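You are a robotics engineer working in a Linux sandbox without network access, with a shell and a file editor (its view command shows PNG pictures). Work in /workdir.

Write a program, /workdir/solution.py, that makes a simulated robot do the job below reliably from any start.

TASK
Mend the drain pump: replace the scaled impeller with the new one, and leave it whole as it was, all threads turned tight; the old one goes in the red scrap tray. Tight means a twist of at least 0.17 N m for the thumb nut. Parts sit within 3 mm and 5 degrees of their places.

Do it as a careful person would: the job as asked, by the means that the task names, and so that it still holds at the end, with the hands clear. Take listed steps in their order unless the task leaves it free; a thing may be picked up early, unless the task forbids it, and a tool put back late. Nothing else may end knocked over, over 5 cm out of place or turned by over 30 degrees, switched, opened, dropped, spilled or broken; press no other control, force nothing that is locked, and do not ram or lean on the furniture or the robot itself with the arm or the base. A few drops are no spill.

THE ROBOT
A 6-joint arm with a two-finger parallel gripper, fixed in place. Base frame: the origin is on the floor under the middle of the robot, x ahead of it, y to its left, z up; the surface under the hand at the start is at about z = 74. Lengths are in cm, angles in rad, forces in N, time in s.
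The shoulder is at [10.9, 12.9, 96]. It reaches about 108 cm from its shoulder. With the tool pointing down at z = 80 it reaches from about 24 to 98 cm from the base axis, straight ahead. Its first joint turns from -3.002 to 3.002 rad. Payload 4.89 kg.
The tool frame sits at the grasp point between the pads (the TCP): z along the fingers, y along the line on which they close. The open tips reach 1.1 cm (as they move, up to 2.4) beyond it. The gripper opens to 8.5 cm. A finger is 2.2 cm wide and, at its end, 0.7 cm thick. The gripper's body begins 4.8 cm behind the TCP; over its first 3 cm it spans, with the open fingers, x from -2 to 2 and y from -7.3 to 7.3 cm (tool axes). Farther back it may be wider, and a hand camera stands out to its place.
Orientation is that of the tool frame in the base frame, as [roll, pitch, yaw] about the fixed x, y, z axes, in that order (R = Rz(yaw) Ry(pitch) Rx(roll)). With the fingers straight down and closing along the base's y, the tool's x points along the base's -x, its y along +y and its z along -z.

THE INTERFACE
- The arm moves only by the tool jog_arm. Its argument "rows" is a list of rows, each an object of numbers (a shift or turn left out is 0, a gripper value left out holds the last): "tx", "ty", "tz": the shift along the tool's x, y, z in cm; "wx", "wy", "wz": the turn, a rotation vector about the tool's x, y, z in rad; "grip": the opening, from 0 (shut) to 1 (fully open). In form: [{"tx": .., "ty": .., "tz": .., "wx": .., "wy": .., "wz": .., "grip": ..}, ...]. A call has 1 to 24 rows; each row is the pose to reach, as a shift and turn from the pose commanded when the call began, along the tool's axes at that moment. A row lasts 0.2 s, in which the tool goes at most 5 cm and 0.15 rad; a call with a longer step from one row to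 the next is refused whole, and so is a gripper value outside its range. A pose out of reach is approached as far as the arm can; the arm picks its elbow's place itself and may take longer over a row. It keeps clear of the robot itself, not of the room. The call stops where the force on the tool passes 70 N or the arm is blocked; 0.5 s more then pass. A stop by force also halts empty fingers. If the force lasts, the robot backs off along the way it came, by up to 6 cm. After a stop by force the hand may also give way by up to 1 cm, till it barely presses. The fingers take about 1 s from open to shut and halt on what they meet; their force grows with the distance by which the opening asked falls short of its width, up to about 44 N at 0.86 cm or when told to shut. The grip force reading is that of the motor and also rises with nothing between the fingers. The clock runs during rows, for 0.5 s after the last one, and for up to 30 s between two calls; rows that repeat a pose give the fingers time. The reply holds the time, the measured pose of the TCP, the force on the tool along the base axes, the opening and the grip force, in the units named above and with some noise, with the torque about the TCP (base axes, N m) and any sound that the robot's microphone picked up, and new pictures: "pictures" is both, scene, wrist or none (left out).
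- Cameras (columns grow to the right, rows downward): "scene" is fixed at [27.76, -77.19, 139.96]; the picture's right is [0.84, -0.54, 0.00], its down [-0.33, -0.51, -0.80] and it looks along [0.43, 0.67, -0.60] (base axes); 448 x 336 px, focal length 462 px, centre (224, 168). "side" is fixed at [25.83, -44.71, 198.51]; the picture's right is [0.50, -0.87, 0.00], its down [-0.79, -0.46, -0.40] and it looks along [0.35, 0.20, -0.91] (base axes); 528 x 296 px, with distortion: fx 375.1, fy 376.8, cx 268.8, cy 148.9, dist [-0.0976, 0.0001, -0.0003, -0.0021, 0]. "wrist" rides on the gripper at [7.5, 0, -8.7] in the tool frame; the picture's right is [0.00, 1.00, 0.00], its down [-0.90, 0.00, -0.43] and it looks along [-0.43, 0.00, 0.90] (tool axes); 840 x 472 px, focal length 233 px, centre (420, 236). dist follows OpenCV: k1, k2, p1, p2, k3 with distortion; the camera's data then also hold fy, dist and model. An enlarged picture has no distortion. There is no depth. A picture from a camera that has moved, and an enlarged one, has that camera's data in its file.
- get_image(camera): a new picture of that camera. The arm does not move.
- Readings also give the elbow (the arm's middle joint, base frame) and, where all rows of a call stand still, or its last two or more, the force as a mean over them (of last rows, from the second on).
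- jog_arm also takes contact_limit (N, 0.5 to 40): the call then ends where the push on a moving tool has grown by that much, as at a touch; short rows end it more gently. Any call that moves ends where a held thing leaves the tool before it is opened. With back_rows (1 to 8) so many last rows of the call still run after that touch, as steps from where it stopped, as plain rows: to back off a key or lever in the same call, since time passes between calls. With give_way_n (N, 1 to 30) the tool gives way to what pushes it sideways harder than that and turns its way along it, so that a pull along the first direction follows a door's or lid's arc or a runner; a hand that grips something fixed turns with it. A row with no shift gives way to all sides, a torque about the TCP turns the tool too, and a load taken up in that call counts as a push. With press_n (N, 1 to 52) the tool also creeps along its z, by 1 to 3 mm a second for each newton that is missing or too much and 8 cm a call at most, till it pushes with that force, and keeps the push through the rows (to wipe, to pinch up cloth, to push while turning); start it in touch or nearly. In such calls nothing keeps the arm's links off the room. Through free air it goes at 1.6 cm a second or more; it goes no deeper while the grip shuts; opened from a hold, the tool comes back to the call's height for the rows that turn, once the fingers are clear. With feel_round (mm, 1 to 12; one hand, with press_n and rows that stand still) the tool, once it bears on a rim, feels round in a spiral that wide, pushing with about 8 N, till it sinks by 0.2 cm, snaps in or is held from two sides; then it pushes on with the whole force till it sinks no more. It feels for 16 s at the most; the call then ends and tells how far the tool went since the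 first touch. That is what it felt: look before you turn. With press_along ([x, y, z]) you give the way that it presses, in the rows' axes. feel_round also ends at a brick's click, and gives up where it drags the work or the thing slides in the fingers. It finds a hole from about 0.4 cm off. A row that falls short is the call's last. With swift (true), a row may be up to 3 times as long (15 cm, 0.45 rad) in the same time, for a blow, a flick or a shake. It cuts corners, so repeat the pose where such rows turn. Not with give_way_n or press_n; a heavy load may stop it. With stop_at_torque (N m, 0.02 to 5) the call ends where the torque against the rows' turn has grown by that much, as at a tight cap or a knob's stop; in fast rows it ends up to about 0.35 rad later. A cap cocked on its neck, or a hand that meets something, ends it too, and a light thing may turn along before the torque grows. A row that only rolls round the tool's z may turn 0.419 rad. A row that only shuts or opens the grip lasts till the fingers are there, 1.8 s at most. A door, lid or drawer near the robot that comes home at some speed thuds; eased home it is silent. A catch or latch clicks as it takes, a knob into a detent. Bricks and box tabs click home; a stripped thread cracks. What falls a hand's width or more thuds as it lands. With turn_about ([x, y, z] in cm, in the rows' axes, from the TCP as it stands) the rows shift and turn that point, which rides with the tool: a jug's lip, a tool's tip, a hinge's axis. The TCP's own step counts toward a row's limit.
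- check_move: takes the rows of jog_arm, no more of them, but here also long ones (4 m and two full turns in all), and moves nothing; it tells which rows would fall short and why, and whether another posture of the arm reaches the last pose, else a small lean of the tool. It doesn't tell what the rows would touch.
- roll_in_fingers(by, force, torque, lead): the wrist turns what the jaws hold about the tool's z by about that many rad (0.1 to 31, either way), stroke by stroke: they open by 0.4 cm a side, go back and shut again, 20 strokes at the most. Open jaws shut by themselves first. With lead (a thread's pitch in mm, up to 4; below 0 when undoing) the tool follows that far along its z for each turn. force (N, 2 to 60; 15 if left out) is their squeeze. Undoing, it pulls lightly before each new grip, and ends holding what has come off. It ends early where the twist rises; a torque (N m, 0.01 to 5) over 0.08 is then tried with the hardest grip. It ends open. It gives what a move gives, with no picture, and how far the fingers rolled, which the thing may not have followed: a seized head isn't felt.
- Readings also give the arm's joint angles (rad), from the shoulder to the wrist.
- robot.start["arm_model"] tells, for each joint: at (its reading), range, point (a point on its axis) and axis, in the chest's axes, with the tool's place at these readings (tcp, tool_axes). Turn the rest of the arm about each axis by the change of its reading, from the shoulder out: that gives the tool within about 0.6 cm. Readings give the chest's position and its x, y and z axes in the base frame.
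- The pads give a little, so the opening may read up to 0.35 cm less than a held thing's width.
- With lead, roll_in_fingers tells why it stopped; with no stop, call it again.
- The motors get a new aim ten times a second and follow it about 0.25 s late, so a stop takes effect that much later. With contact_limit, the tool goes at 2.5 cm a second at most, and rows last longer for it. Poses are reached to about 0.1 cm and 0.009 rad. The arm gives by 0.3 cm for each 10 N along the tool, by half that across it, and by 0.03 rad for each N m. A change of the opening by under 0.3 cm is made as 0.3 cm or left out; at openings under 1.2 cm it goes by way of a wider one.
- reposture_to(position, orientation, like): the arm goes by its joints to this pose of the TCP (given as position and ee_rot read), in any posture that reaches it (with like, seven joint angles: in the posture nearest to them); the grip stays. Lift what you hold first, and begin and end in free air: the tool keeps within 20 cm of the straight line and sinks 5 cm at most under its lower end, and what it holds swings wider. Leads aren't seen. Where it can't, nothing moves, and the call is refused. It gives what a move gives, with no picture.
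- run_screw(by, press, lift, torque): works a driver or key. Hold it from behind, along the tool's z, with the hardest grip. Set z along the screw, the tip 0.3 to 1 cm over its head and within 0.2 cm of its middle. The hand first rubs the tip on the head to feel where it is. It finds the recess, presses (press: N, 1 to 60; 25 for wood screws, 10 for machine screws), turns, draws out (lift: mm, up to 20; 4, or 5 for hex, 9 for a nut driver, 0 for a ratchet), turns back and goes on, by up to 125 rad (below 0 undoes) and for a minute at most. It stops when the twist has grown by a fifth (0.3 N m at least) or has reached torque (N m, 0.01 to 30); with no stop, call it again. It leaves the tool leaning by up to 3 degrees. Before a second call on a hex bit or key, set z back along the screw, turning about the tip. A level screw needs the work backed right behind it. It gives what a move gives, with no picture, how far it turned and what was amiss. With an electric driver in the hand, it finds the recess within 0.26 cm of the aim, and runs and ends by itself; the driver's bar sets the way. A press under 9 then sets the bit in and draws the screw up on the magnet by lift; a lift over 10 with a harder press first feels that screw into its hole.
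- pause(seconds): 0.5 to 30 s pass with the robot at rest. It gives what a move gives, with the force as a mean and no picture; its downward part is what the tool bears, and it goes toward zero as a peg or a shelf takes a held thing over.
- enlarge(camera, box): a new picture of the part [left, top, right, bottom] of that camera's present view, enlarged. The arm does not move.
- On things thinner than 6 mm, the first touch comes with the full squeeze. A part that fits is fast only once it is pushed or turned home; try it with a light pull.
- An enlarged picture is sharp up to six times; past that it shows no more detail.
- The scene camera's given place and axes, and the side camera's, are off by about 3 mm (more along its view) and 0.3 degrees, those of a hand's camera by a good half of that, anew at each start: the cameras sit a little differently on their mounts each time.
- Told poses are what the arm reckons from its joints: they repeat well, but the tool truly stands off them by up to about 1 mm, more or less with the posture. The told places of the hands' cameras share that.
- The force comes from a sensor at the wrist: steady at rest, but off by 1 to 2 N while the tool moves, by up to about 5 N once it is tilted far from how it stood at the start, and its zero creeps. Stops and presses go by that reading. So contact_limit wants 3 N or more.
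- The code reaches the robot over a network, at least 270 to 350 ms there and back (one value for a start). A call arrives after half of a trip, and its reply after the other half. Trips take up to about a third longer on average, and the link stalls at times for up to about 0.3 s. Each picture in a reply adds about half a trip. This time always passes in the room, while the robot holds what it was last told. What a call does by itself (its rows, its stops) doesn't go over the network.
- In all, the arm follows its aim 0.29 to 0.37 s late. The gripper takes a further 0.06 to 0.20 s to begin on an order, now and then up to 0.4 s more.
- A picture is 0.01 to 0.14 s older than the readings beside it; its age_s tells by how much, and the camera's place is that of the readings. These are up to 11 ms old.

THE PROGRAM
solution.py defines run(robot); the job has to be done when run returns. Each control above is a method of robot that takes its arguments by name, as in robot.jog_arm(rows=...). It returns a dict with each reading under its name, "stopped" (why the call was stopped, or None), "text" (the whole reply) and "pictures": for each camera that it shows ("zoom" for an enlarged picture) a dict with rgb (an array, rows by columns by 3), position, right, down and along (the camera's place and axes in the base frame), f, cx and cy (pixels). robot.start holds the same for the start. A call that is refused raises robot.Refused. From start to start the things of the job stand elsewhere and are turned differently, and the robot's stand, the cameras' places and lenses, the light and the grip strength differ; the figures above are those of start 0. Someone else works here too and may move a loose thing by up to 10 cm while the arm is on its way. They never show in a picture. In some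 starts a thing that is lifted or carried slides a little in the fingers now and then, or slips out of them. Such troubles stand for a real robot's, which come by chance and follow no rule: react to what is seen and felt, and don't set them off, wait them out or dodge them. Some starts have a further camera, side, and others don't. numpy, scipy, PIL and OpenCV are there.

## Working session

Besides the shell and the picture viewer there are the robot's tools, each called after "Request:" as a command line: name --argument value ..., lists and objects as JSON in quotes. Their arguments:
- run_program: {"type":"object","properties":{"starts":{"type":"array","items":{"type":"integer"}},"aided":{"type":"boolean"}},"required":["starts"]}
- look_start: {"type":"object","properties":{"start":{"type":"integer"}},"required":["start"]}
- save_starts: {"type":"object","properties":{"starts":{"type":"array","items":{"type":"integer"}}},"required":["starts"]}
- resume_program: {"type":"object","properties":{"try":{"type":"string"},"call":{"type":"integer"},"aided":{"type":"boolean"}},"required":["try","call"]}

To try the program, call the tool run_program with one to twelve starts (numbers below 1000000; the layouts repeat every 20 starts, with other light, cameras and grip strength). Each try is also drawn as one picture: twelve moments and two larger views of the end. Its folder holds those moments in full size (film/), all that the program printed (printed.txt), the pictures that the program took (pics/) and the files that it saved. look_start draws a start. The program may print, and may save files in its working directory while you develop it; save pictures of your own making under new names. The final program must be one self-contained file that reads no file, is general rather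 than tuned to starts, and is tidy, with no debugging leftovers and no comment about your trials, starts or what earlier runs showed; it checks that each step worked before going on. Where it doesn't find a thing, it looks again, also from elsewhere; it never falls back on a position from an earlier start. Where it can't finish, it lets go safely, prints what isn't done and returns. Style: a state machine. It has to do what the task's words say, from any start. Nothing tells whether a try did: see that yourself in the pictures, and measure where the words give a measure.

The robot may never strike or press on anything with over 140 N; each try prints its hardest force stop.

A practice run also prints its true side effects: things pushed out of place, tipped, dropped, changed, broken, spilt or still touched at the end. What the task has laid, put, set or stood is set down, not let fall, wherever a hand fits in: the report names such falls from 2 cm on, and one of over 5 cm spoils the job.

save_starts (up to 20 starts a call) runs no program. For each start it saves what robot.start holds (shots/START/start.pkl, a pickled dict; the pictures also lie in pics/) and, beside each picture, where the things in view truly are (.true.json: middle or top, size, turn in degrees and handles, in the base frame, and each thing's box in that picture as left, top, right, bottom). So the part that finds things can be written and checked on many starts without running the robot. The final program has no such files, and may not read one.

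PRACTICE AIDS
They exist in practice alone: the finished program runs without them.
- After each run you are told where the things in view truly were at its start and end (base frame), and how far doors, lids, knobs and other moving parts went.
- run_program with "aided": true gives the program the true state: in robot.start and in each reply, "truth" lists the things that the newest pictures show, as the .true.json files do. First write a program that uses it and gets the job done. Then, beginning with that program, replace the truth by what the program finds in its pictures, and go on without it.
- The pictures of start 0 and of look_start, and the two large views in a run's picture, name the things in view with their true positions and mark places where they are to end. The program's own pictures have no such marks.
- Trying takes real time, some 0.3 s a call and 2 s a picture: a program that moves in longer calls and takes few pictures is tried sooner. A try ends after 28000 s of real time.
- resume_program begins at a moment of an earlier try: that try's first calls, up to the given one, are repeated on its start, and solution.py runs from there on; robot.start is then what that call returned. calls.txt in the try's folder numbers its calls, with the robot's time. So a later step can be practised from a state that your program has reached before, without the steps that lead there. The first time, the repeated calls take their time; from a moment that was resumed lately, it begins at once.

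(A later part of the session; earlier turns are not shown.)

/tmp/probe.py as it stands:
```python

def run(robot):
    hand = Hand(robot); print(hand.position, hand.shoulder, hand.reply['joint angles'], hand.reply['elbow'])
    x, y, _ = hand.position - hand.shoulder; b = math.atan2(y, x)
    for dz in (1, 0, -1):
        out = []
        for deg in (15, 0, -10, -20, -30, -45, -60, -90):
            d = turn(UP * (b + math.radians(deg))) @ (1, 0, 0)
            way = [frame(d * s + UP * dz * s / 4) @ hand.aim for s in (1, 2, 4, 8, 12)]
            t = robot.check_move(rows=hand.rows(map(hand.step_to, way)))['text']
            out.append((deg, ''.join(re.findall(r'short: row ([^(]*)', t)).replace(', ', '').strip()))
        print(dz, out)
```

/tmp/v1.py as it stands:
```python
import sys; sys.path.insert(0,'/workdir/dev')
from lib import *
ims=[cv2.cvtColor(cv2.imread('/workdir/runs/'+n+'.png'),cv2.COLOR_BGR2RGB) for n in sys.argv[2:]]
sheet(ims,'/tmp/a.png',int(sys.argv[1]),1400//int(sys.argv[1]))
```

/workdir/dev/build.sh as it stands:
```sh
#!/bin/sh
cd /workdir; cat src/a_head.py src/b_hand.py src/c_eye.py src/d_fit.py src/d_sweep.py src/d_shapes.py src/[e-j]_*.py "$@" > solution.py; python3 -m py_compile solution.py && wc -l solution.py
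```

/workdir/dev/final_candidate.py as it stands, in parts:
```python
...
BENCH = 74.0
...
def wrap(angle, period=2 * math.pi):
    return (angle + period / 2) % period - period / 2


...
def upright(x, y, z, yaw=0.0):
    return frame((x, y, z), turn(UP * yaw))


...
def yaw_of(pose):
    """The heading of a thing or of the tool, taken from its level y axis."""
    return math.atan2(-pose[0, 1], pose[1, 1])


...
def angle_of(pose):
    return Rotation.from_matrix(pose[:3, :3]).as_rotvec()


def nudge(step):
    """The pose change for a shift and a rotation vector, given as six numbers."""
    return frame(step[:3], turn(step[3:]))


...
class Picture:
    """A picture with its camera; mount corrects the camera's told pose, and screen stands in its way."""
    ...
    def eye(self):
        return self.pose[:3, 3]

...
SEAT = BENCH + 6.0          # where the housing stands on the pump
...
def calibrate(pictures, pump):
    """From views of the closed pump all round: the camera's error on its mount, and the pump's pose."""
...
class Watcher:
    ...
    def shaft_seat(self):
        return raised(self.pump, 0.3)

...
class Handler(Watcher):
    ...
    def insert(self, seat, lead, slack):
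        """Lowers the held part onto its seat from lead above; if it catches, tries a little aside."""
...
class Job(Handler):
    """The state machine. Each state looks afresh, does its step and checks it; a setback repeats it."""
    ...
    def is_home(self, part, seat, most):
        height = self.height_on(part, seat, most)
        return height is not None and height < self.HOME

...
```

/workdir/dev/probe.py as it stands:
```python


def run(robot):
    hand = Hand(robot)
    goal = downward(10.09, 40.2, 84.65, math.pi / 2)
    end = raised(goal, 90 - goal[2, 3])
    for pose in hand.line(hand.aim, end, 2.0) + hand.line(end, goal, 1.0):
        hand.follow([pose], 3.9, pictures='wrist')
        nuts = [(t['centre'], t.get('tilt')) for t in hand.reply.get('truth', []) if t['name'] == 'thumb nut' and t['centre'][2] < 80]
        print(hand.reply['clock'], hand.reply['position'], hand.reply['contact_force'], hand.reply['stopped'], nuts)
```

Request:
run_program --starts '[542115,653216,764317,875418,986519,11120,22221,33322,44423,55524,66625,77726]' --aided false

```text
start 542115: the program ran to its end; ended at 1382 s after 682 calls; force stops 0; side effects: none; picture: runs/037_start542115/film.png
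truly, at the start (base frame, cm): new impeller middle [72.1, 32.3, 75.2], turned -62.0 degrees; pump housing middle [56.1, 51.0, 83.0], turned -90.0 degrees; thumb nut middle [57.3, 56.2, 82.8], turned -90.0 degrees; thumb nut middle [57.3, 45.8, 82.8], turned -90.0 degrees; scaled impeller middle [57.3, 51.0, 81.5], turned -90.0 degrees; scrap tray top [53.5, 65.0, 74.4], turned 26.0 degrees; steel plunger middle [53.3, 14.2, 76.1], turned 90.0 degrees; rubber diaphragm middle [51.3, 20.8, 75.1], turned 90.0 degrees; rubber diaphragm middle [55.9, 20.8, 75.1], turned 90.0 degrees; steel plunger middle [58.3, 14.2, 76.1], turned 90.0 degrees; rubber diaphragm middle [60.5, 20.8, 75.1], turned 90.0 degrees; grey seal tray middle [60.8, 17.8, 74.7], turned -90.0 degrees; steel plunger middle [63.3, 14.2, 76.1], turned 90.0 degrees; flow limiter middle [65.8, 20.8, 75.6], turned 90.0 degrees; brass hose union middle [71.0, 20.8, 77.2], turned 90.0 degrees; mesh strainer middle [70.3, 14.2, 75.4], turned 90.0 degrees
truly, at the end (base frame, cm): new impeller middle [57.3, 51.0, 81.5], turned -91.0 degrees; pump housing middle [56.1, 51.0, 83.0], turned -90.0 degrees; thumb nut middle [57.3, 56.2, 82.8], turned -73.0 degrees; thumb nut middle [57.3, 45.8, 82.8], turned 69.0 degrees; scaled impeller middle [53.6, 64.9, 75.6], turned -90.0 degrees; scrap tray top [53.5, 65.0, 74.4], turned 26.0 degrees; red scrap tray middle [53.5, 65.0, 75.5], turned 26.0 degrees; drain pump leaflet middle [86.0, 59.8, 87.3], turned -96.0 degrees; rubber diaphragm middle [55.9, 20.8, 75.1], turned 90.0 degrees; rubber diaphragm middle [60.5, 20.8, 75.1], turned 90.0 degrees; rubber diaphragm middle [51.3, 20.8, 75.1], turned 90.0 degrees; flow limiter middle [65.8, 20.8, 75.6], turned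 90.0 degrees; brass hose union middle [71.0, 20.8, 77.2], turned 90.0 degrees; grey seal tray middle [60.8, 17.8, 74.7], turned -90.0 degrees; steel plunger middle [58.3, 14.2, 76.1], turned 90.0 degrees; steel plunger middle [53.3, 14.2, 76.1], turned 90.0 degrees
take off the right thumb nut: the thumb nut does not meet the surface where it should
take off the right thumb nut: the fingers have not shut on the thumb nut alone
take off the right thumb nut: the move was stopped: stopped in row 24: the held thing left the tool; the commanded pose is now the measured one
The pump is mended.

start 653216: the program ran to its end; ended at 944 s after 487 calls; force stops 0; side effects: none; picture: runs/037_start653216/film.png
truly, at the start (base frame, cm): new impeller middle [54.9, -37.3, 75.2], turned -132.0 degrees; pump housing middle [66.1, -34.0, 83.0], turned -90.0 degrees; thumb nut middle [67.3, -28.8, 82.8], turned -90.0 degrees; thumb nut middle [67.3, -39.2, 82.8], turned -90.0 degrees; scaled impeller middle [67.3, -34.0, 81.5], turned -90.0 degrees; scrap tray top [68.3, -17.0, 74.4], turned -90.0 degrees; red scrap tray middle [68.3, -17.0, 75.5], turned -90.0 degrees
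truly, at the end (base frame, cm): new impeller middle [67.3, -34.0, 81.5], turned -89.0 degrees; pump housing middle [66.1, -34.0, 83.0], turned -91.0 degrees; thumb nut middle [67.3, -28.8, 82.8], turned 2.0 degrees; thumb nut middle [67.3, -39.2, 82.8], turned 9.0 degrees; scaled impeller middle [68.2, -17.2, 75.6], turned -89.0 degrees; scrap tray top [68.3, -17.0, 74.4], turned -90.0 degrees; drain pump leaflet middle [88.1, -25.8, 87.3], turned -102.0 degrees; red scrap tray middle [68.3, -17.0, 75.5], turned -90.0 degrees; rubber diaphragm middle [65.9, -64.2, 75.1], turned 90.0 degrees; rubber diaphragm middle [70.5, -64.2, 75.1], turned 90.0 degrees; rubber diaphragm middle [61.3, -64.2, 75.1], turned 90.0 degrees; flow limiter middle [75.8, -64.2, 75.6], turned 90.0 degrees; brass hose union middle [81.0, -64.2, 77.2], turned 90.0 degrees; grey seal tray middle [70.8, -67.2, 74.7], turned -90.0 degrees; steel plunger middle [68.3, -70.8, 76.1], turned 90.0 degrees; steel plunger middle [63.3, -70.8, 76.1], turned 90.0 degrees
The pump is mended.

start 764317: the program ran to its end; ended at 897 s after 480 calls; force stops 0; side effects: none; picture: runs/037_start764317/film.png
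truly, at the start (base frame, cm): new impeller middle [44.1, -27.1, 75.2], turned -94.0 degrees; pump housing middle [56.1, -29.0, 83.0], turned -90.0 degrees; thumb nut middle [57.3, -23.8, 82.8], turned -90.0 degrees; thumb nut middle [57.3, -34.2, 82.8], turned -90.0 degrees; scaled impeller middle [57.3, -29.0, 81.5], turned -90.0 degrees; scrap tray top [58.3, -12.0, 74.4], turned -90.0 degrees
truly, at the end (base frame, cm): new impeller middle [57.3, -29.0, 81.5], turned -91.0 degrees; pump housing middle [56.1, -29.0, 83.0], turned -90.0 degrees; thumb nut middle [57.3, -23.8, 82.8], turned 6.0 degrees; thumb nut middle [57.3, -34.2, 82.8], turned 11.0 degrees; scaled impeller middle [58.2, -12.2, 75.6], turned -90.0 degrees; scrap tray top [58.3, -12.0, 74.4], turned -90.0 degrees; drain pump leaflet middle [79.7, -26.1, 87.3], turned -75.0 degrees; red scrap tray middle [58.3, -12.0, 75.5], turned -90.0 degrees; rubber diaphragm middle [55.9, -59.2, 75.1], turned 90.0 degrees; rubber diaphragm middle [60.5, -59.2, 75.1], turned 90.0 degrees; rubber diaphragm middle [51.3, -59.2, 75.1], turned 90.0 degrees; flow limiter middle [65.8, -59.2, 75.6], turned 90.0 degrees; brass hose union middle [71.0, -59.2, 77.2], turned 90.0 degrees; grey seal tray middle [60.8, -62.2, 74.7], turned -90.0 degrees; steel plunger middle [58.3, -65.8, 76.1], turned 90.0 degrees; steel plunger middle [53.3, -65.8, 76.1], turned 90.0 degrees
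The pump is mended.

start 875418: the program ran to its end; ended at 912 s after 477 calls; force stops 0; side effects: none; picture: runs/037_start875418/film.png
truly, at the start (base frame, cm): new impeller middle [44.3, -24.2, 75.2], turned 52.0 degrees; pump housing middle [56.1, -29.0, 83.0], turned -90.0 degrees; thumb nut middle [57.3, -23.8, 82.8], turned -90.0 degrees; thumb nut middle [57.3, -34.2, 82.8], turned -90.0 degrees; scrap tray top [58.3, -12.0, 74.4], turned -90.0 degrees; red scrap tray middle [58.3, -12.0, 75.5], turned -90.0 degrees
truly, at the end (base frame, cm): new impeller middle [57.3, -29.0, 81.5], turned 89.0 degrees; pump housing middle [56.1, -29.0, 83.0], turned -90.0 degrees; thumb nut middle [57.3, -23.8, 82.8], turned 2.0 degrees; thumb nut middle [57.3, -34.2, 82.8], turned 11.0 degrees; scaled impeller middle [58.2, -12.1, 75.6], turned -90.0 degrees; scrap tray top [58.3, -12.0, 74.4], turned -90.0 degrees; drain pump leaflet middle [82.1, -30.9, 87.3], turned -92.0 degrees; red scrap tray middle [58.3, -12.0, 75.5], turned -90.0 degrees; rubber diaphragm middle [55.9, -59.2, 75.1], turned 90.0 degrees; rubber diaphragm middle [60.5, -59.2, 75.1], turned 90.0 degrees; rubber diaphragm middle [51.3, -59.2, 75.1], turned 90.0 degrees; flow limiter middle [65.8, -59.2, 75.6], turned 90.0 degrees; brass hose union middle [71.0, -59.2, 77.2], turned 90.0 degrees; grey seal tray middle [60.8, -62.2, 74.7], turned -90.0 degrees; steel plunger middle [58.3, -65.8, 76.1], turned 90.0 degrees; steel plunger middle [53.3, -65.8, 76.1], turned 90.0 degrees
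The pump is mended.

start 986519: the program ran to its end; ended at 976 s after 504 calls; force stops 0; side effects: none; picture: runs/037_start986519/film.png
truly, at the start (base frame, cm): new impeller middle [32.1, 83.3, 75.2], turned -42.0 degrees; pump housing middle [17.8, 75.7, 83.0], turned -45.0 degrees; thumb nut middle [14.9, 80.3, 82.8], turned -45.0 degrees; thumb nut middle [22.3, 72.9, 82.8], turned -45.0 degrees; scaled impeller middle [18.6, 76.6, 81.5], turned -45.0 degrees; scrap tray top [9.3, 86.8, 74.4], turned 24.0 degrees; rubber diaphragm middle [35.7, 51.0, 75.1], turned 135.0 degrees; steel plunger middle [41.8, 47.7, 76.1], turned 135.0 degrees; rubber diaphragm middle [39.0, 54.2, 75.1], turned 135.0 degrees; steel plunger middle [45.3, 51.3, 76.1], turned 135.0 degrees; rubber diaphragm middle [42.2, 57.5, 75.1], turned 135.0 degrees; grey seal tray middle [44.5, 55.6, 74.7], turned -45.0 degrees; steel plunger middle [48.9, 54.8, 76.1], turned 135.0 degrees; flow limiter middle [46.0, 61.2, 75.6], turned 135.0 degrees
truly, at the end (base frame, cm): new impeller middle [18.6, 76.6, 81.5], turned -46.0 degrees; pump housing middle [17.8, 75.8, 83.0], turned -45.0 degrees; thumb nut middle [14.9, 80.3, 82.8], turned -21.0 degrees; thumb nut middle [22.3, 72.9, 82.8], turned -10.0 degrees; scaled impeller middle [9.3, 86.8, 75.6], turned -46.0 degrees; scrap tray top [9.3, 86.8, 74.4], turned 24.0 degrees; red scrap tray middle [9.3, 86.8, 75.5], turned 24.0 degrees; drain pump leaflet middle [40.7, 96.3, 87.3], turned -46.0 degrees; rubber diaphragm middle [39.0, 54.2, 75.1], turned 135.0 degrees; rubber diaphragm middle [42.2, 57.5, 75.1], turned 135.0 degrees; rubber diaphragm middle [35.7, 51.0, 75.1], turned 135.0 degrees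; flow limiter middle [46.0, 61.2, 75.6], turned 135.0 degrees; brass hose union middle [49.6, 64.9, 77.2], turned 135.0 degrees; grey seal tray middle [44.5, 55.6, 74.7], turned -45.0 degrees; steel plunger middle [45.3, 51.3, 76.1], turned 135.0 degrees; steel plunger middle [41.8, 47.7, 76.1], turned 135.0 degrees
The pump is mended.

start 11120: the program ran to its end; ended at 1088 s after 546 calls; force stops 0; side effects: none; picture: runs/037_start11120/film.png
truly, at the start (base frame, cm): new impeller middle [74.8, -41.7, 75.2], turned 56.0 degrees; pump housing middle [66.1, -29.0, 83.0], turned -90.0 degrees; thumb nut middle [67.3, -23.8, 82.8], turned -90.0 degrees; thumb nut middle [67.3, -34.2, 82.8], turned -90.0 degrees; scaled impeller middle [67.3, -29.0, 81.5], turned -90.0 degrees; scrap tray top [68.3, -12.0, 74.4], turned -90.0 degrees; red scrap tray middle [68.3, -12.0, 75.5], turned -90.0 degrees
truly, at the end (base frame, cm): new impeller middle [67.3, -29.0, 81.5], turned 90.0 degrees; pump housing middle [66.2, -29.0, 83.0], turned -90.0 degrees; thumb nut middle [67.3, -23.8, 82.8], turned -1.0 degrees; thumb nut middle [67.3, -34.2, 82.8], turned 8.0 degrees; scaled impeller middle [68.2, -12.1, 75.6], turned -89.0 degrees; scrap tray top [68.3, -12.0, 74.4], turned -90.0 degrees; red scrap tray middle [68.3, -12.0, 75.5], turned -90.0 degrees; drain pump leaflet middle [93.9, -22.0, 87.3], turned -96.0 degrees; rubber diaphragm middle [65.9, -59.2, 75.1], turned 90.0 degrees; rubber diaphragm middle [70.5, -59.2, 75.1], turned 90.0 degrees; rubber diaphragm middle [61.3, -59.2, 75.1], turned 90.0 degrees; flow limiter middle [75.8, -59.2, 75.6], turned 90.0 degrees; brass hose union middle [81.0, -59.2, 77.2], turned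 90.0 degrees; grey seal tray middle [70.8, -62.2, 74.7], turned -90.0 degrees; steel plunger middle [68.3, -65.8, 76.1], turned 90.0 degrees; steel plunger middle [63.3, -65.8, 76.1], turned 90.0 degrees
put the housing back: the housing is not where it was
The pump is mended.

start 22221: the program ran to its end; ended at 947 s after 487 calls; force stops 0; side effects: none; picture: runs/037_start22221/film.png
truly, at the start (base frame, cm): new impeller middle [31.4, 42.0, 75.2], turned -160.0 degrees; pump housing middle [19.0, 51.1, 83.0], turned 0.0 degrees; thumb nut middle [13.8, 52.3, 82.8], turned 0.0 degrees; thumb nut middle [24.2, 52.3, 82.8], turned 0.0 degrees; scrap tray top [4.1, 50.9, 74.4], turned -99.0 degrees; red scrap tray middle [4.1, 50.9, 75.5], turned -99.0 degrees; drain pump leaflet middle [7.6, 71.7, 87.3], turned 4.0 degrees
truly, at the end (base frame, cm): new impeller middle [19.0, 52.3, 81.5], turned 180.0 degrees; pump housing middle [19.0, 51.1, 83.0], turned 0.0 degrees; thumb nut middle [13.8, 52.3, 82.8], turned 78.0 degrees; thumb nut middle [24.2, 52.3, 82.8], turned 92.0 degrees; scaled impeller middle [4.2, 50.9, 75.6], turned -1.0 degrees; scrap tray top [4.1, 50.9, 74.4], turned -99.0 degrees; drain pump leaflet middle [7.6, 71.7, 87.3], turned 4.0 degrees; red scrap tray middle [4.1, 50.9, 75.5], turned -99.0 degrees; rubber diaphragm middle [49.2, 50.9, 75.1], turned -180.0 degrees; rubber diaphragm middle [49.2, 55.5, 75.1], turned -180.0 degrees; rubber diaphragm middle [49.2, 46.3, 75.1], turned -180.0 degrees; flow limiter middle [49.2, 60.8, 75.6], turned -180.0 degrees; brass hose union middle [49.2, 66.0, 77.2], turned -180.0 degrees; grey seal tray middle [52.2, 55.8, 74.7], turned 0.0 degrees; steel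 plunger middle [55.8, 53.3, 76.1], turned -180.0 degrees; steel plunger middle [55.8, 48.3, 76.1], turned -180.0 degrees
The pump is mended.

start 33322: the program ran to its end; ended at 934 s after 486 calls; force stops 0; side effects: none; picture: runs/037_start33322/film.png
truly, at the start (base frame, cm): new impeller middle [32.5, 45.1, 75.2], turned -154.0 degrees; pump housing middle [19.0, 51.1, 83.0], turned 0.0 degrees; thumb nut middle [13.8, 52.3, 82.8], turned 0.0 degrees; thumb nut middle [24.2, 52.3, 82.8], turned 0.0 degrees; scaled impeller middle [19.0, 52.3, 81.5], turned 0.0 degrees; scrap tray top [2.0, 53.3, 74.4], turned 0.0 degrees; red scrap tray middle [2.0, 53.3, 75.5], turned 0.0 degrees; drain pump leaflet middle [5.6, 75.7, 87.3], turned -10.0 degrees; rubber diaphragm middle [49.2, 46.3, 75.1], turned -180.0 degrees; rubber diaphragm middle [49.2, 50.9, 75.1], turned -180.0 degrees; rubber diaphragm middle [49.2, 55.5, 75.1], turned -180.0 degrees; flow limiter middle [49.2, 60.8, 75.6], turned -180.0 degrees; brass hose union middle [49.2, 66.0, 77.2], turned -180.0 degrees
truly, at the end (base frame, cm): new impeller middle [19.0, 52.3, 81.5], turned -179.0 degrees; pump housing middle [19.0, 51.2, 83.0], turned 0.0 degrees; thumb nut middle [13.8, 52.3, 82.8], turned 83.0 degrees; thumb nut middle [24.2, 52.3, 82.8], turned 93.0 degrees; scaled impeller middle [2.1, 53.3, 75.6], turned -1.0 degrees; scrap tray top [2.0, 53.3, 74.4], turned 0.0 degrees; red scrap tray middle [2.0, 53.3, 75.5], turned 0.0 degrees; drain pump leaflet middle [5.6, 75.7, 87.3], turned -10.0 degrees; rubber diaphragm middle [49.2, 50.9, 75.1], turned -180.0 degrees; rubber diaphragm middle [49.2, 55.5, 75.1], turned -180.0 degrees; rubber diaphragm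 middle [49.2, 46.3, 75.1], turned -180.0 degrees; flow limiter middle [49.2, 60.8, 75.6], turned -180.0 degrees; brass hose union middle [49.2, 66.0, 77.2], turned -180.0 degrees; grey seal tray middle [52.2, 55.8, 74.7], turned 0.0 degrees; steel plunger middle [55.8, 53.3, 76.1], turned -180.0 degrees; steel plunger middle [55.8, 48.3, 76.1], turned -180.0 degrees
The pump is mended.

start 44423: the program ran to its end; ended at 1018 s after 538 calls; force stops 0; side effects: none; picture: runs/037_start44423/film.png
truly, at the start (base frame, cm): new impeller middle [53.5, -48.4, 75.2], turned 169.0 degrees; pump housing middle [56.1, -29.0, 83.0], turned -90.0 degrees; thumb nut middle [57.3, -23.8, 82.8], turned -90.0 degrees; thumb nut middle [57.3, -34.2, 82.8], turned -90.0 degrees; scaled impeller middle [57.3, -29.0, 81.5], turned -90.0 degrees; scrap tray top [55.9, -14.3, 74.4], turned 112.0 degrees
truly, at the end (base frame, cm): new impeller middle [57.3, -29.0, 81.5], turned 179.0 degrees; pump housing middle [56.1, -29.0, 83.0], turned -90.0 degrees; thumb nut middle [57.3, -23.8, 82.8], turned 4.0 degrees; thumb nut middle [57.3, -34.2, 82.8], turned 11.0 degrees; scaled impeller middle [55.8, -14.3, 75.6], turned -91.0 degrees; scrap tray top [55.9, -14.3, 74.4], turned 112.0 degrees; drain pump leaflet middle [78.0, -17.3, 87.3], turned -93.0 degrees; red scrap tray middle [55.9, -14.3, 75.5], turned 112.0 degrees; rubber diaphragm middle [55.9, -59.2, 75.1], turned 90.0 degrees; rubber diaphragm middle [60.5, -59.2, 75.1], turned 90.0 degrees; rubber diaphragm middle [51.3, -59.2, 75.1], turned 90.0 degrees; flow limiter middle [65.8, -59.2, 75.6], turned 90.0 degrees; brass hose union middle [71.0, -59.2, 77.2], turned 90.0 degrees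; grey seal tray middle [60.8, -62.2, 74.7], turned -90.0 degrees; steel plunger middle [58.3, -65.8, 76.1], turned 90.0 degrees; steel plunger middle [53.3, -65.8, 76.1], turned 90.0 degrees
fit the new impeller: the new impeller is not where it was
The pump is mended.

start 55524: the program ran to its end; ended at 1007 s after 515 calls; force stops 0; side effects: none; picture: runs/037_start55524/film.png
truly, at the start (base frame, cm): new impeller middle [56.9, -45.6, 75.2], turned -88.0 degrees; pump housing middle [56.1, -29.0, 83.0], turned -90.0 degrees; thumb nut middle [57.3, -23.8, 82.8], turned -90.0 degrees; thumb nut middle [57.3, -34.2, 82.8], turned -90.0 degrees; scaled impeller middle [57.3, -29.0, 81.5], turned -90.0 degrees; scrap tray top [58.3, -12.0, 74.4], turned -90.0 degrees; red scrap tray middle [58.3, -12.0, 75.5], turned -90.0 degrees
truly, at the end (base frame, cm): new impeller middle [57.3, -29.0, 81.5], turned -91.0 degrees; pump housing middle [56.1, -29.0, 83.0], turned -90.0 degrees; thumb nut middle [57.3, -23.8, 82.8], turned 7.0 degrees; thumb nut middle [57.3, -34.2, 82.8], turned 7.0 degrees; scaled impeller middle [58.2, -12.1, 75.6], turned -90.0 degrees; scrap tray top [58.3, -12.0, 74.4], turned -90.0 degrees; red scrap tray middle [58.3, -12.0, 75.5], turned -90.0 degrees; drain pump leaflet middle [81.9, -18.3, 87.3], turned -93.0 degrees; rubber diaphragm middle [55.9, -59.2, 75.1], turned 90.0 degrees; rubber diaphragm middle [60.5, -59.2, 75.1], turned 90.0 degrees; rubber diaphragm middle [51.3, -59.2, 75.1], turned 90.0 degrees; flow limiter middle [65.8, -59.2, 75.6], turned 90.0 degrees; brass hose union middle [71.0, -59.2, 77.2], turned 90.0 degrees; grey seal tray middle [60.8, -62.2, 74.7], turned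 -90.0 degrees; steel plunger middle [58.3, -65.8, 76.1], turned 90.0 degrees; steel plunger middle [53.3, -65.8, 76.1], turned 90.0 degrees
screw on the right thumb nut: the move was stopped: stopped in row 5: the held thing left the tool; the commanded pose is now the measured one
The pump is mended.

start 66625: the program ran to its end; ended at 939 s after 495 calls; force stops 0; side effects: none; picture: runs/037_start66625/film.png
truly, at the start (base frame, cm): new impeller middle [57.9, -49.0, 75.2], turned -163.0 degrees; pump housing middle [66.1, -39.0, 83.0], turned -90.0 degrees; thumb nut middle [67.3, -33.8, 82.8], turned -90.0 degrees; thumb nut middle [67.3, -44.2, 82.8], turned -90.0 degrees; scaled impeller middle [67.3, -39.0, 81.5], turned -90.0 degrees; scrap tray top [62.6, -25.2, 74.4], turned 177.0 degrees; red scrap tray middle [62.6, -25.2, 75.5], turned 177.0 degrees
truly, at the end (base frame, cm): new impeller middle [67.3, -39.0, 81.5], turned 179.0 degrees; pump housing middle [66.1, -39.0, 83.0], turned -90.0 degrees; thumb nut middle [67.3, -33.8, 82.8], turned 5.0 degrees; thumb nut middle [67.3, -44.2, 82.8], turned 10.0 degrees; scaled impeller middle [62.7, -25.2, 75.6], turned -89.0 degrees; scrap tray top [62.6, -25.2, 74.4], turned 177.0 degrees; red scrap tray middle [62.6, -25.2, 75.5], turned 177.0 degrees; drain pump leaflet middle [90.9, -30.5, 87.3], turned -76.0 degrees; rubber diaphragm middle [65.9, -69.2, 75.1], turned 90.0 degrees; rubber diaphragm middle [70.5, -69.2, 75.1], turned 90.0 degrees; rubber diaphragm middle [61.3, -69.2, 75.1], turned 90.0 degrees; flow limiter middle [75.8, -69.2, 75.6], turned 90.0 degrees; brass hose union middle [81.0, -69.2, 77.2], turned 90.0 degrees; grey seal tray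 middle [70.8, -72.2, 74.7], turned -90.0 degrees; steel plunger middle [68.3, -75.8, 76.1], turned 90.0 degrees; steel plunger middle [63.3, -75.8, 76.1], turned 90.0 degrees
The pump is mended.

start 77726: the program ran to its end; ended at 938 s after 489 calls; force stops 0; side effects: none; picture: runs/037_start77726/film.png
truly, at the start (base frame, cm): new impeller middle [39.0, -28.0, 75.2], turned 159.0 degrees; pump housing middle [56.1, -19.0, 83.0], turned -90.0 degrees; thumb nut middle [57.3, -13.8, 82.8], turned -90.0 degrees; thumb nut middle [57.3, -24.2, 82.8], turned -90.0 degrees; scaled impeller middle [57.3, -19.0, 81.5], turned -90.0 degrees; scrap tray top [53.5, -5.9, 74.4], turned 9.0 degrees
truly, at the end (base frame, cm): new impeller middle [57.3, -19.0, 81.5], turned 180.0 degrees; pump housing middle [56.1, -19.0, 83.0], turned -90.0 degrees; thumb nut middle [57.3, -13.8, 82.8], turned -1.0 degrees; thumb nut middle [57.3, -24.2, 82.8], turned 6.0 degrees; scaled impeller middle [53.6, -6.0, 75.6], turned -90.0 degrees; scrap tray top [53.5, -5.9, 74.4], turned 9.0 degrees; red scrap tray middle [53.5, -5.9, 75.5], turned 9.0 degrees; drain pump leaflet middle [84.2, -19.8, 87.3], turned -84.0 degrees; rubber diaphragm middle [55.9, -49.2, 75.1], turned 90.0 degrees; rubber diaphragm middle [60.5, -49.2, 75.1], turned 90.0 degrees; rubber diaphragm middle [51.3, -49.2, 75.1], turned 90.0 degrees; flow limiter middle [65.8, -49.2, 75.6], turned 90.0 degrees; brass hose union middle [71.0, -49.2, 77.2], turned 90.0 degrees; grey seal tray middle [60.8, -52.2, 74.7], turned -90.0 degrees; steel plunger middle [58.3, -55.8, 76.1], turned 90.0 degrees; steel plunger middle [53.3, -55.8, 76.1], turned 90.0 degrees
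The pump is mended.
```

```bash
cd /workdir && cp solution.py dev/final_candidate.py && md5sum solution.py && for r in runs/037_start*; do echo -n "$(basename $r):$(grep -c roll_in $r/calls.txt) "; done; echo; ls runs/037_start542115/pics | grep png | sed 's/_zoom.png/z/; s/_wrist.png/w/; s/_scene.png/S/; s/_side.png/D/' | head -62 | tr '\n' ' '; echo
cat > /tmp/cal.py <<'EOF'
import sys, json, math
sys.path.insert(0, '/workdir')
from solution import *
from PIL import Image
def load(n, mount=np.eye(4)):
    f = f'/workdir/runs/036_start542115/pics/{n}'
    d = json.load(open(f + '.json')); d['rgb'] = np.array(Image.open(f + '.png').convert('RGB')); return Picture(d, mount)
mount, pump = calibrate([load(f'{n:03d}_zoom') for n in (9, 13, 16, 18, 20)], upright(57.3, 51, SEAT, 0))
np.savez('/tmp/cal.npz', mount=mount, pump=pump)
print('MOUNT =', np.round(np.r_[mount[:3, 3], angle_of(mount)], 5).tolist()); print('PUMP =', [round(float(v), 4) for v in (*pump[:3, 3], yaw_of(pump))])
EOF
python3 /tmp/cal.py | tee /tmp/cal.txt
{ echo; echo; cat /tmp/cal.txt; cat <<'EOF'


def run(robot):
    job = Job(robot)

    def setup():
        job.mount, job.pump = nudge(np.array(MOUNT)), upright(*PUMP)
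        job.new.pose, job.new.sure = job.shaft_seat(), True
        home = job.is_home(job.new, job.shaft_seat(), 1.7)
        print('is_home:', home, 'turn', round(math.degrees(wrap(yaw_of(job.new.pose) - yaw_of(job.pump), math.pi / 2)), 1))
        job.old.pose, job.old.sure = upright(53.6, 64.9, BENCH + 0.4), True
    job.find_pump = setup
    job.remove_nut = lambda side: None
    job.remove_housing = job.scrap_old = lambda: None
    job.run()
EOF
} > dev/probe.py; dev/build.sh dev/probe.py
```

```text
8f0c4f5b751a028dc018f0e7a6fb8b64  solution.py
037_start11120:2 037_start22221:2 037_start33322:2 037_start44423:2 037_start542115:2 037_start55524:2 037_start653216:2 037_start66625:2 037_start764317:2 037_start77726:2 037_start875418:2 037_start986519:2 
000S 000D 000w 001w 002S 007w 009z 013z 016z 018z 020z 025w 029w 033w 037z 040z 044z 048z 099z 116w 120w 123w 127z 130z 134z 139z 157w 161w 164w 168z 171z 174z 178z 181z 184z 188z 191z 194z 200z 223w 226w 229w 232z 236z 239z 243z 246z 249z 254z 268z 278z 282w 285w 289w 293z 308z 317z 321w 324w 327w 330z 371z 
MOUNT = [0.09803, -0.08015, 0.04099, -0.00026, 0.00351, 0.00117]
PUMP = [57.2298, 51.0274, 80.0, 0.0021]
1479 solution.py
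```

Request:
resume_program --try "036_start542115" --call 429 --aided false

```text
start 542115: the program ran to its end; ended at 1485 s after 315 calls; force stops 0; side effects: none; picture: runs/038_start542115/film.png
truly, at the start (base frame, cm): new impeller middle [72.1, 32.3, 75.2], turned -62.0 degrees; pump housing middle [56.1, 51.0, 83.0], turned -90.0 degrees; thumb nut middle [57.3, 56.2, 82.8], turned -90.0 degrees; thumb nut middle [57.3, 45.8, 82.8], turned -90.0 degrees; scaled impeller middle [57.3, 51.0, 81.5], turned -90.0 degrees; scrap tray top [53.5, 65.0, 74.4], turned 26.0 degrees; steel plunger middle [53.3, 14.2, 76.1], turned 90.0 degrees; rubber diaphragm middle [51.3, 20.8, 75.1], turned 90.0 degrees; rubber diaphragm middle [55.9, 20.8, 75.1], turned 90.0 degrees; steel plunger middle [58.3, 14.2, 76.1], turned 90.0 degrees; rubber diaphragm middle [60.5, 20.8, 75.1], turned 90.0 degrees; grey seal tray middle [60.8, 17.8, 74.7], turned -90.0 degrees; steel plunger middle [63.3, 14.2, 76.1], turned 90.0 degrees; flow limiter middle [65.8, 20.8, 75.6], turned 90.0 degrees; brass hose union middle [71.0, 20.8, 77.2], turned 90.0 degrees; mesh strainer middle [70.3, 14.2, 75.4], turned 90.0 degrees
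truly, at the end (base frame, cm): new impeller middle [57.3, 51.0, 81.5], turned -91.0 degrees; pump housing middle [56.1, 51.0, 83.0], turned -90.0 degrees; thumb nut middle [57.3, 45.8, 82.8], turned -79.0 degrees; thumb nut middle [57.3, 56.2, 82.8], turned 132.0 degrees; scaled impeller middle [53.6, 64.9, 75.6], turned -90.0 degrees; scrap tray top [53.5, 65.0, 74.4], turned 26.0 degrees; red scrap tray middle [53.5, 65.0, 75.5], turned 26.0 degrees; drain pump leaflet middle [86.0, 59.8, 87.3], turned -96.0 degrees; rubber diaphragm middle [55.9, 20.8, 75.1], turned 90.0 degrees; rubber diaphragm middle [60.5, 20.8, 75.1], turned 90.0 degrees; rubber diaphragm middle [51.3, 20.8, 75.1], turned 90.0 degrees; flow limiter middle [65.8, 20.8, 75.6], turned 90.0 degrees; brass hose union middle [71.0, 20.8, 77.2], turned 90.0 degrees; grey seal tray middle [60.8, 17.8, 74.7], turned -90.0 degrees; steel plunger middle [58.3, 14.2, 76.1], turned 90.0 degrees; steel plunger middle [53.3, 14.2, 76.1], turned 90.0 degrees
is_home: False turn -7.7
The pump is mended.
```

```bash
cd /workdir && dev/build.sh && md5sum solution.py dev/final_candidate.py runs/037_start77726/solution.py && R=037_start542115/pics; python3 /tmp/v1.py 3 $R/099_zoom $R/120_wrist $R/139_zoom $R/161_wrist $R/200_zoom $R/226_wrist 037_start55524/film/$(ls runs/037_start55524/film | tail -1 | sed 's/.png//') 037_start11120/film/$(ls runs/037_start11120/film | tail -1 | sed 's/.png//') 037_start44423/film/$(ls runs/037_start44423/film | tail -1 | sed 's/.png//')
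```

```text
1460 solution.py
8f0c4f5b751a028dc018f0e7a6fb8b64  solution.py
8f0c4f5b751a028dc018f0e7a6fb8b64  dev/final_candidate.py
8f0c4f5b751a028dc018f0e7a6fb8b64  runs/037_start77726/solution.py
```

View /tmp/a.png

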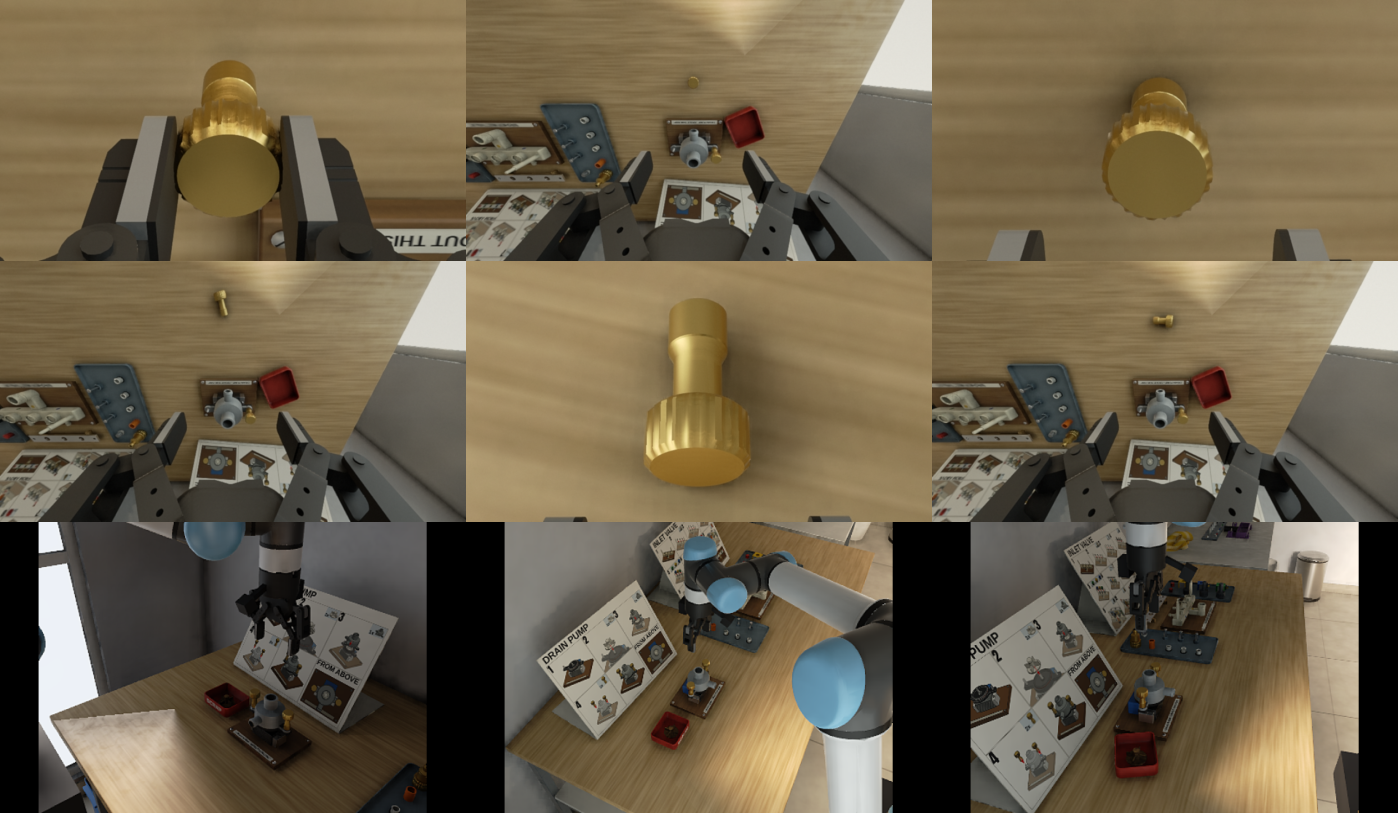

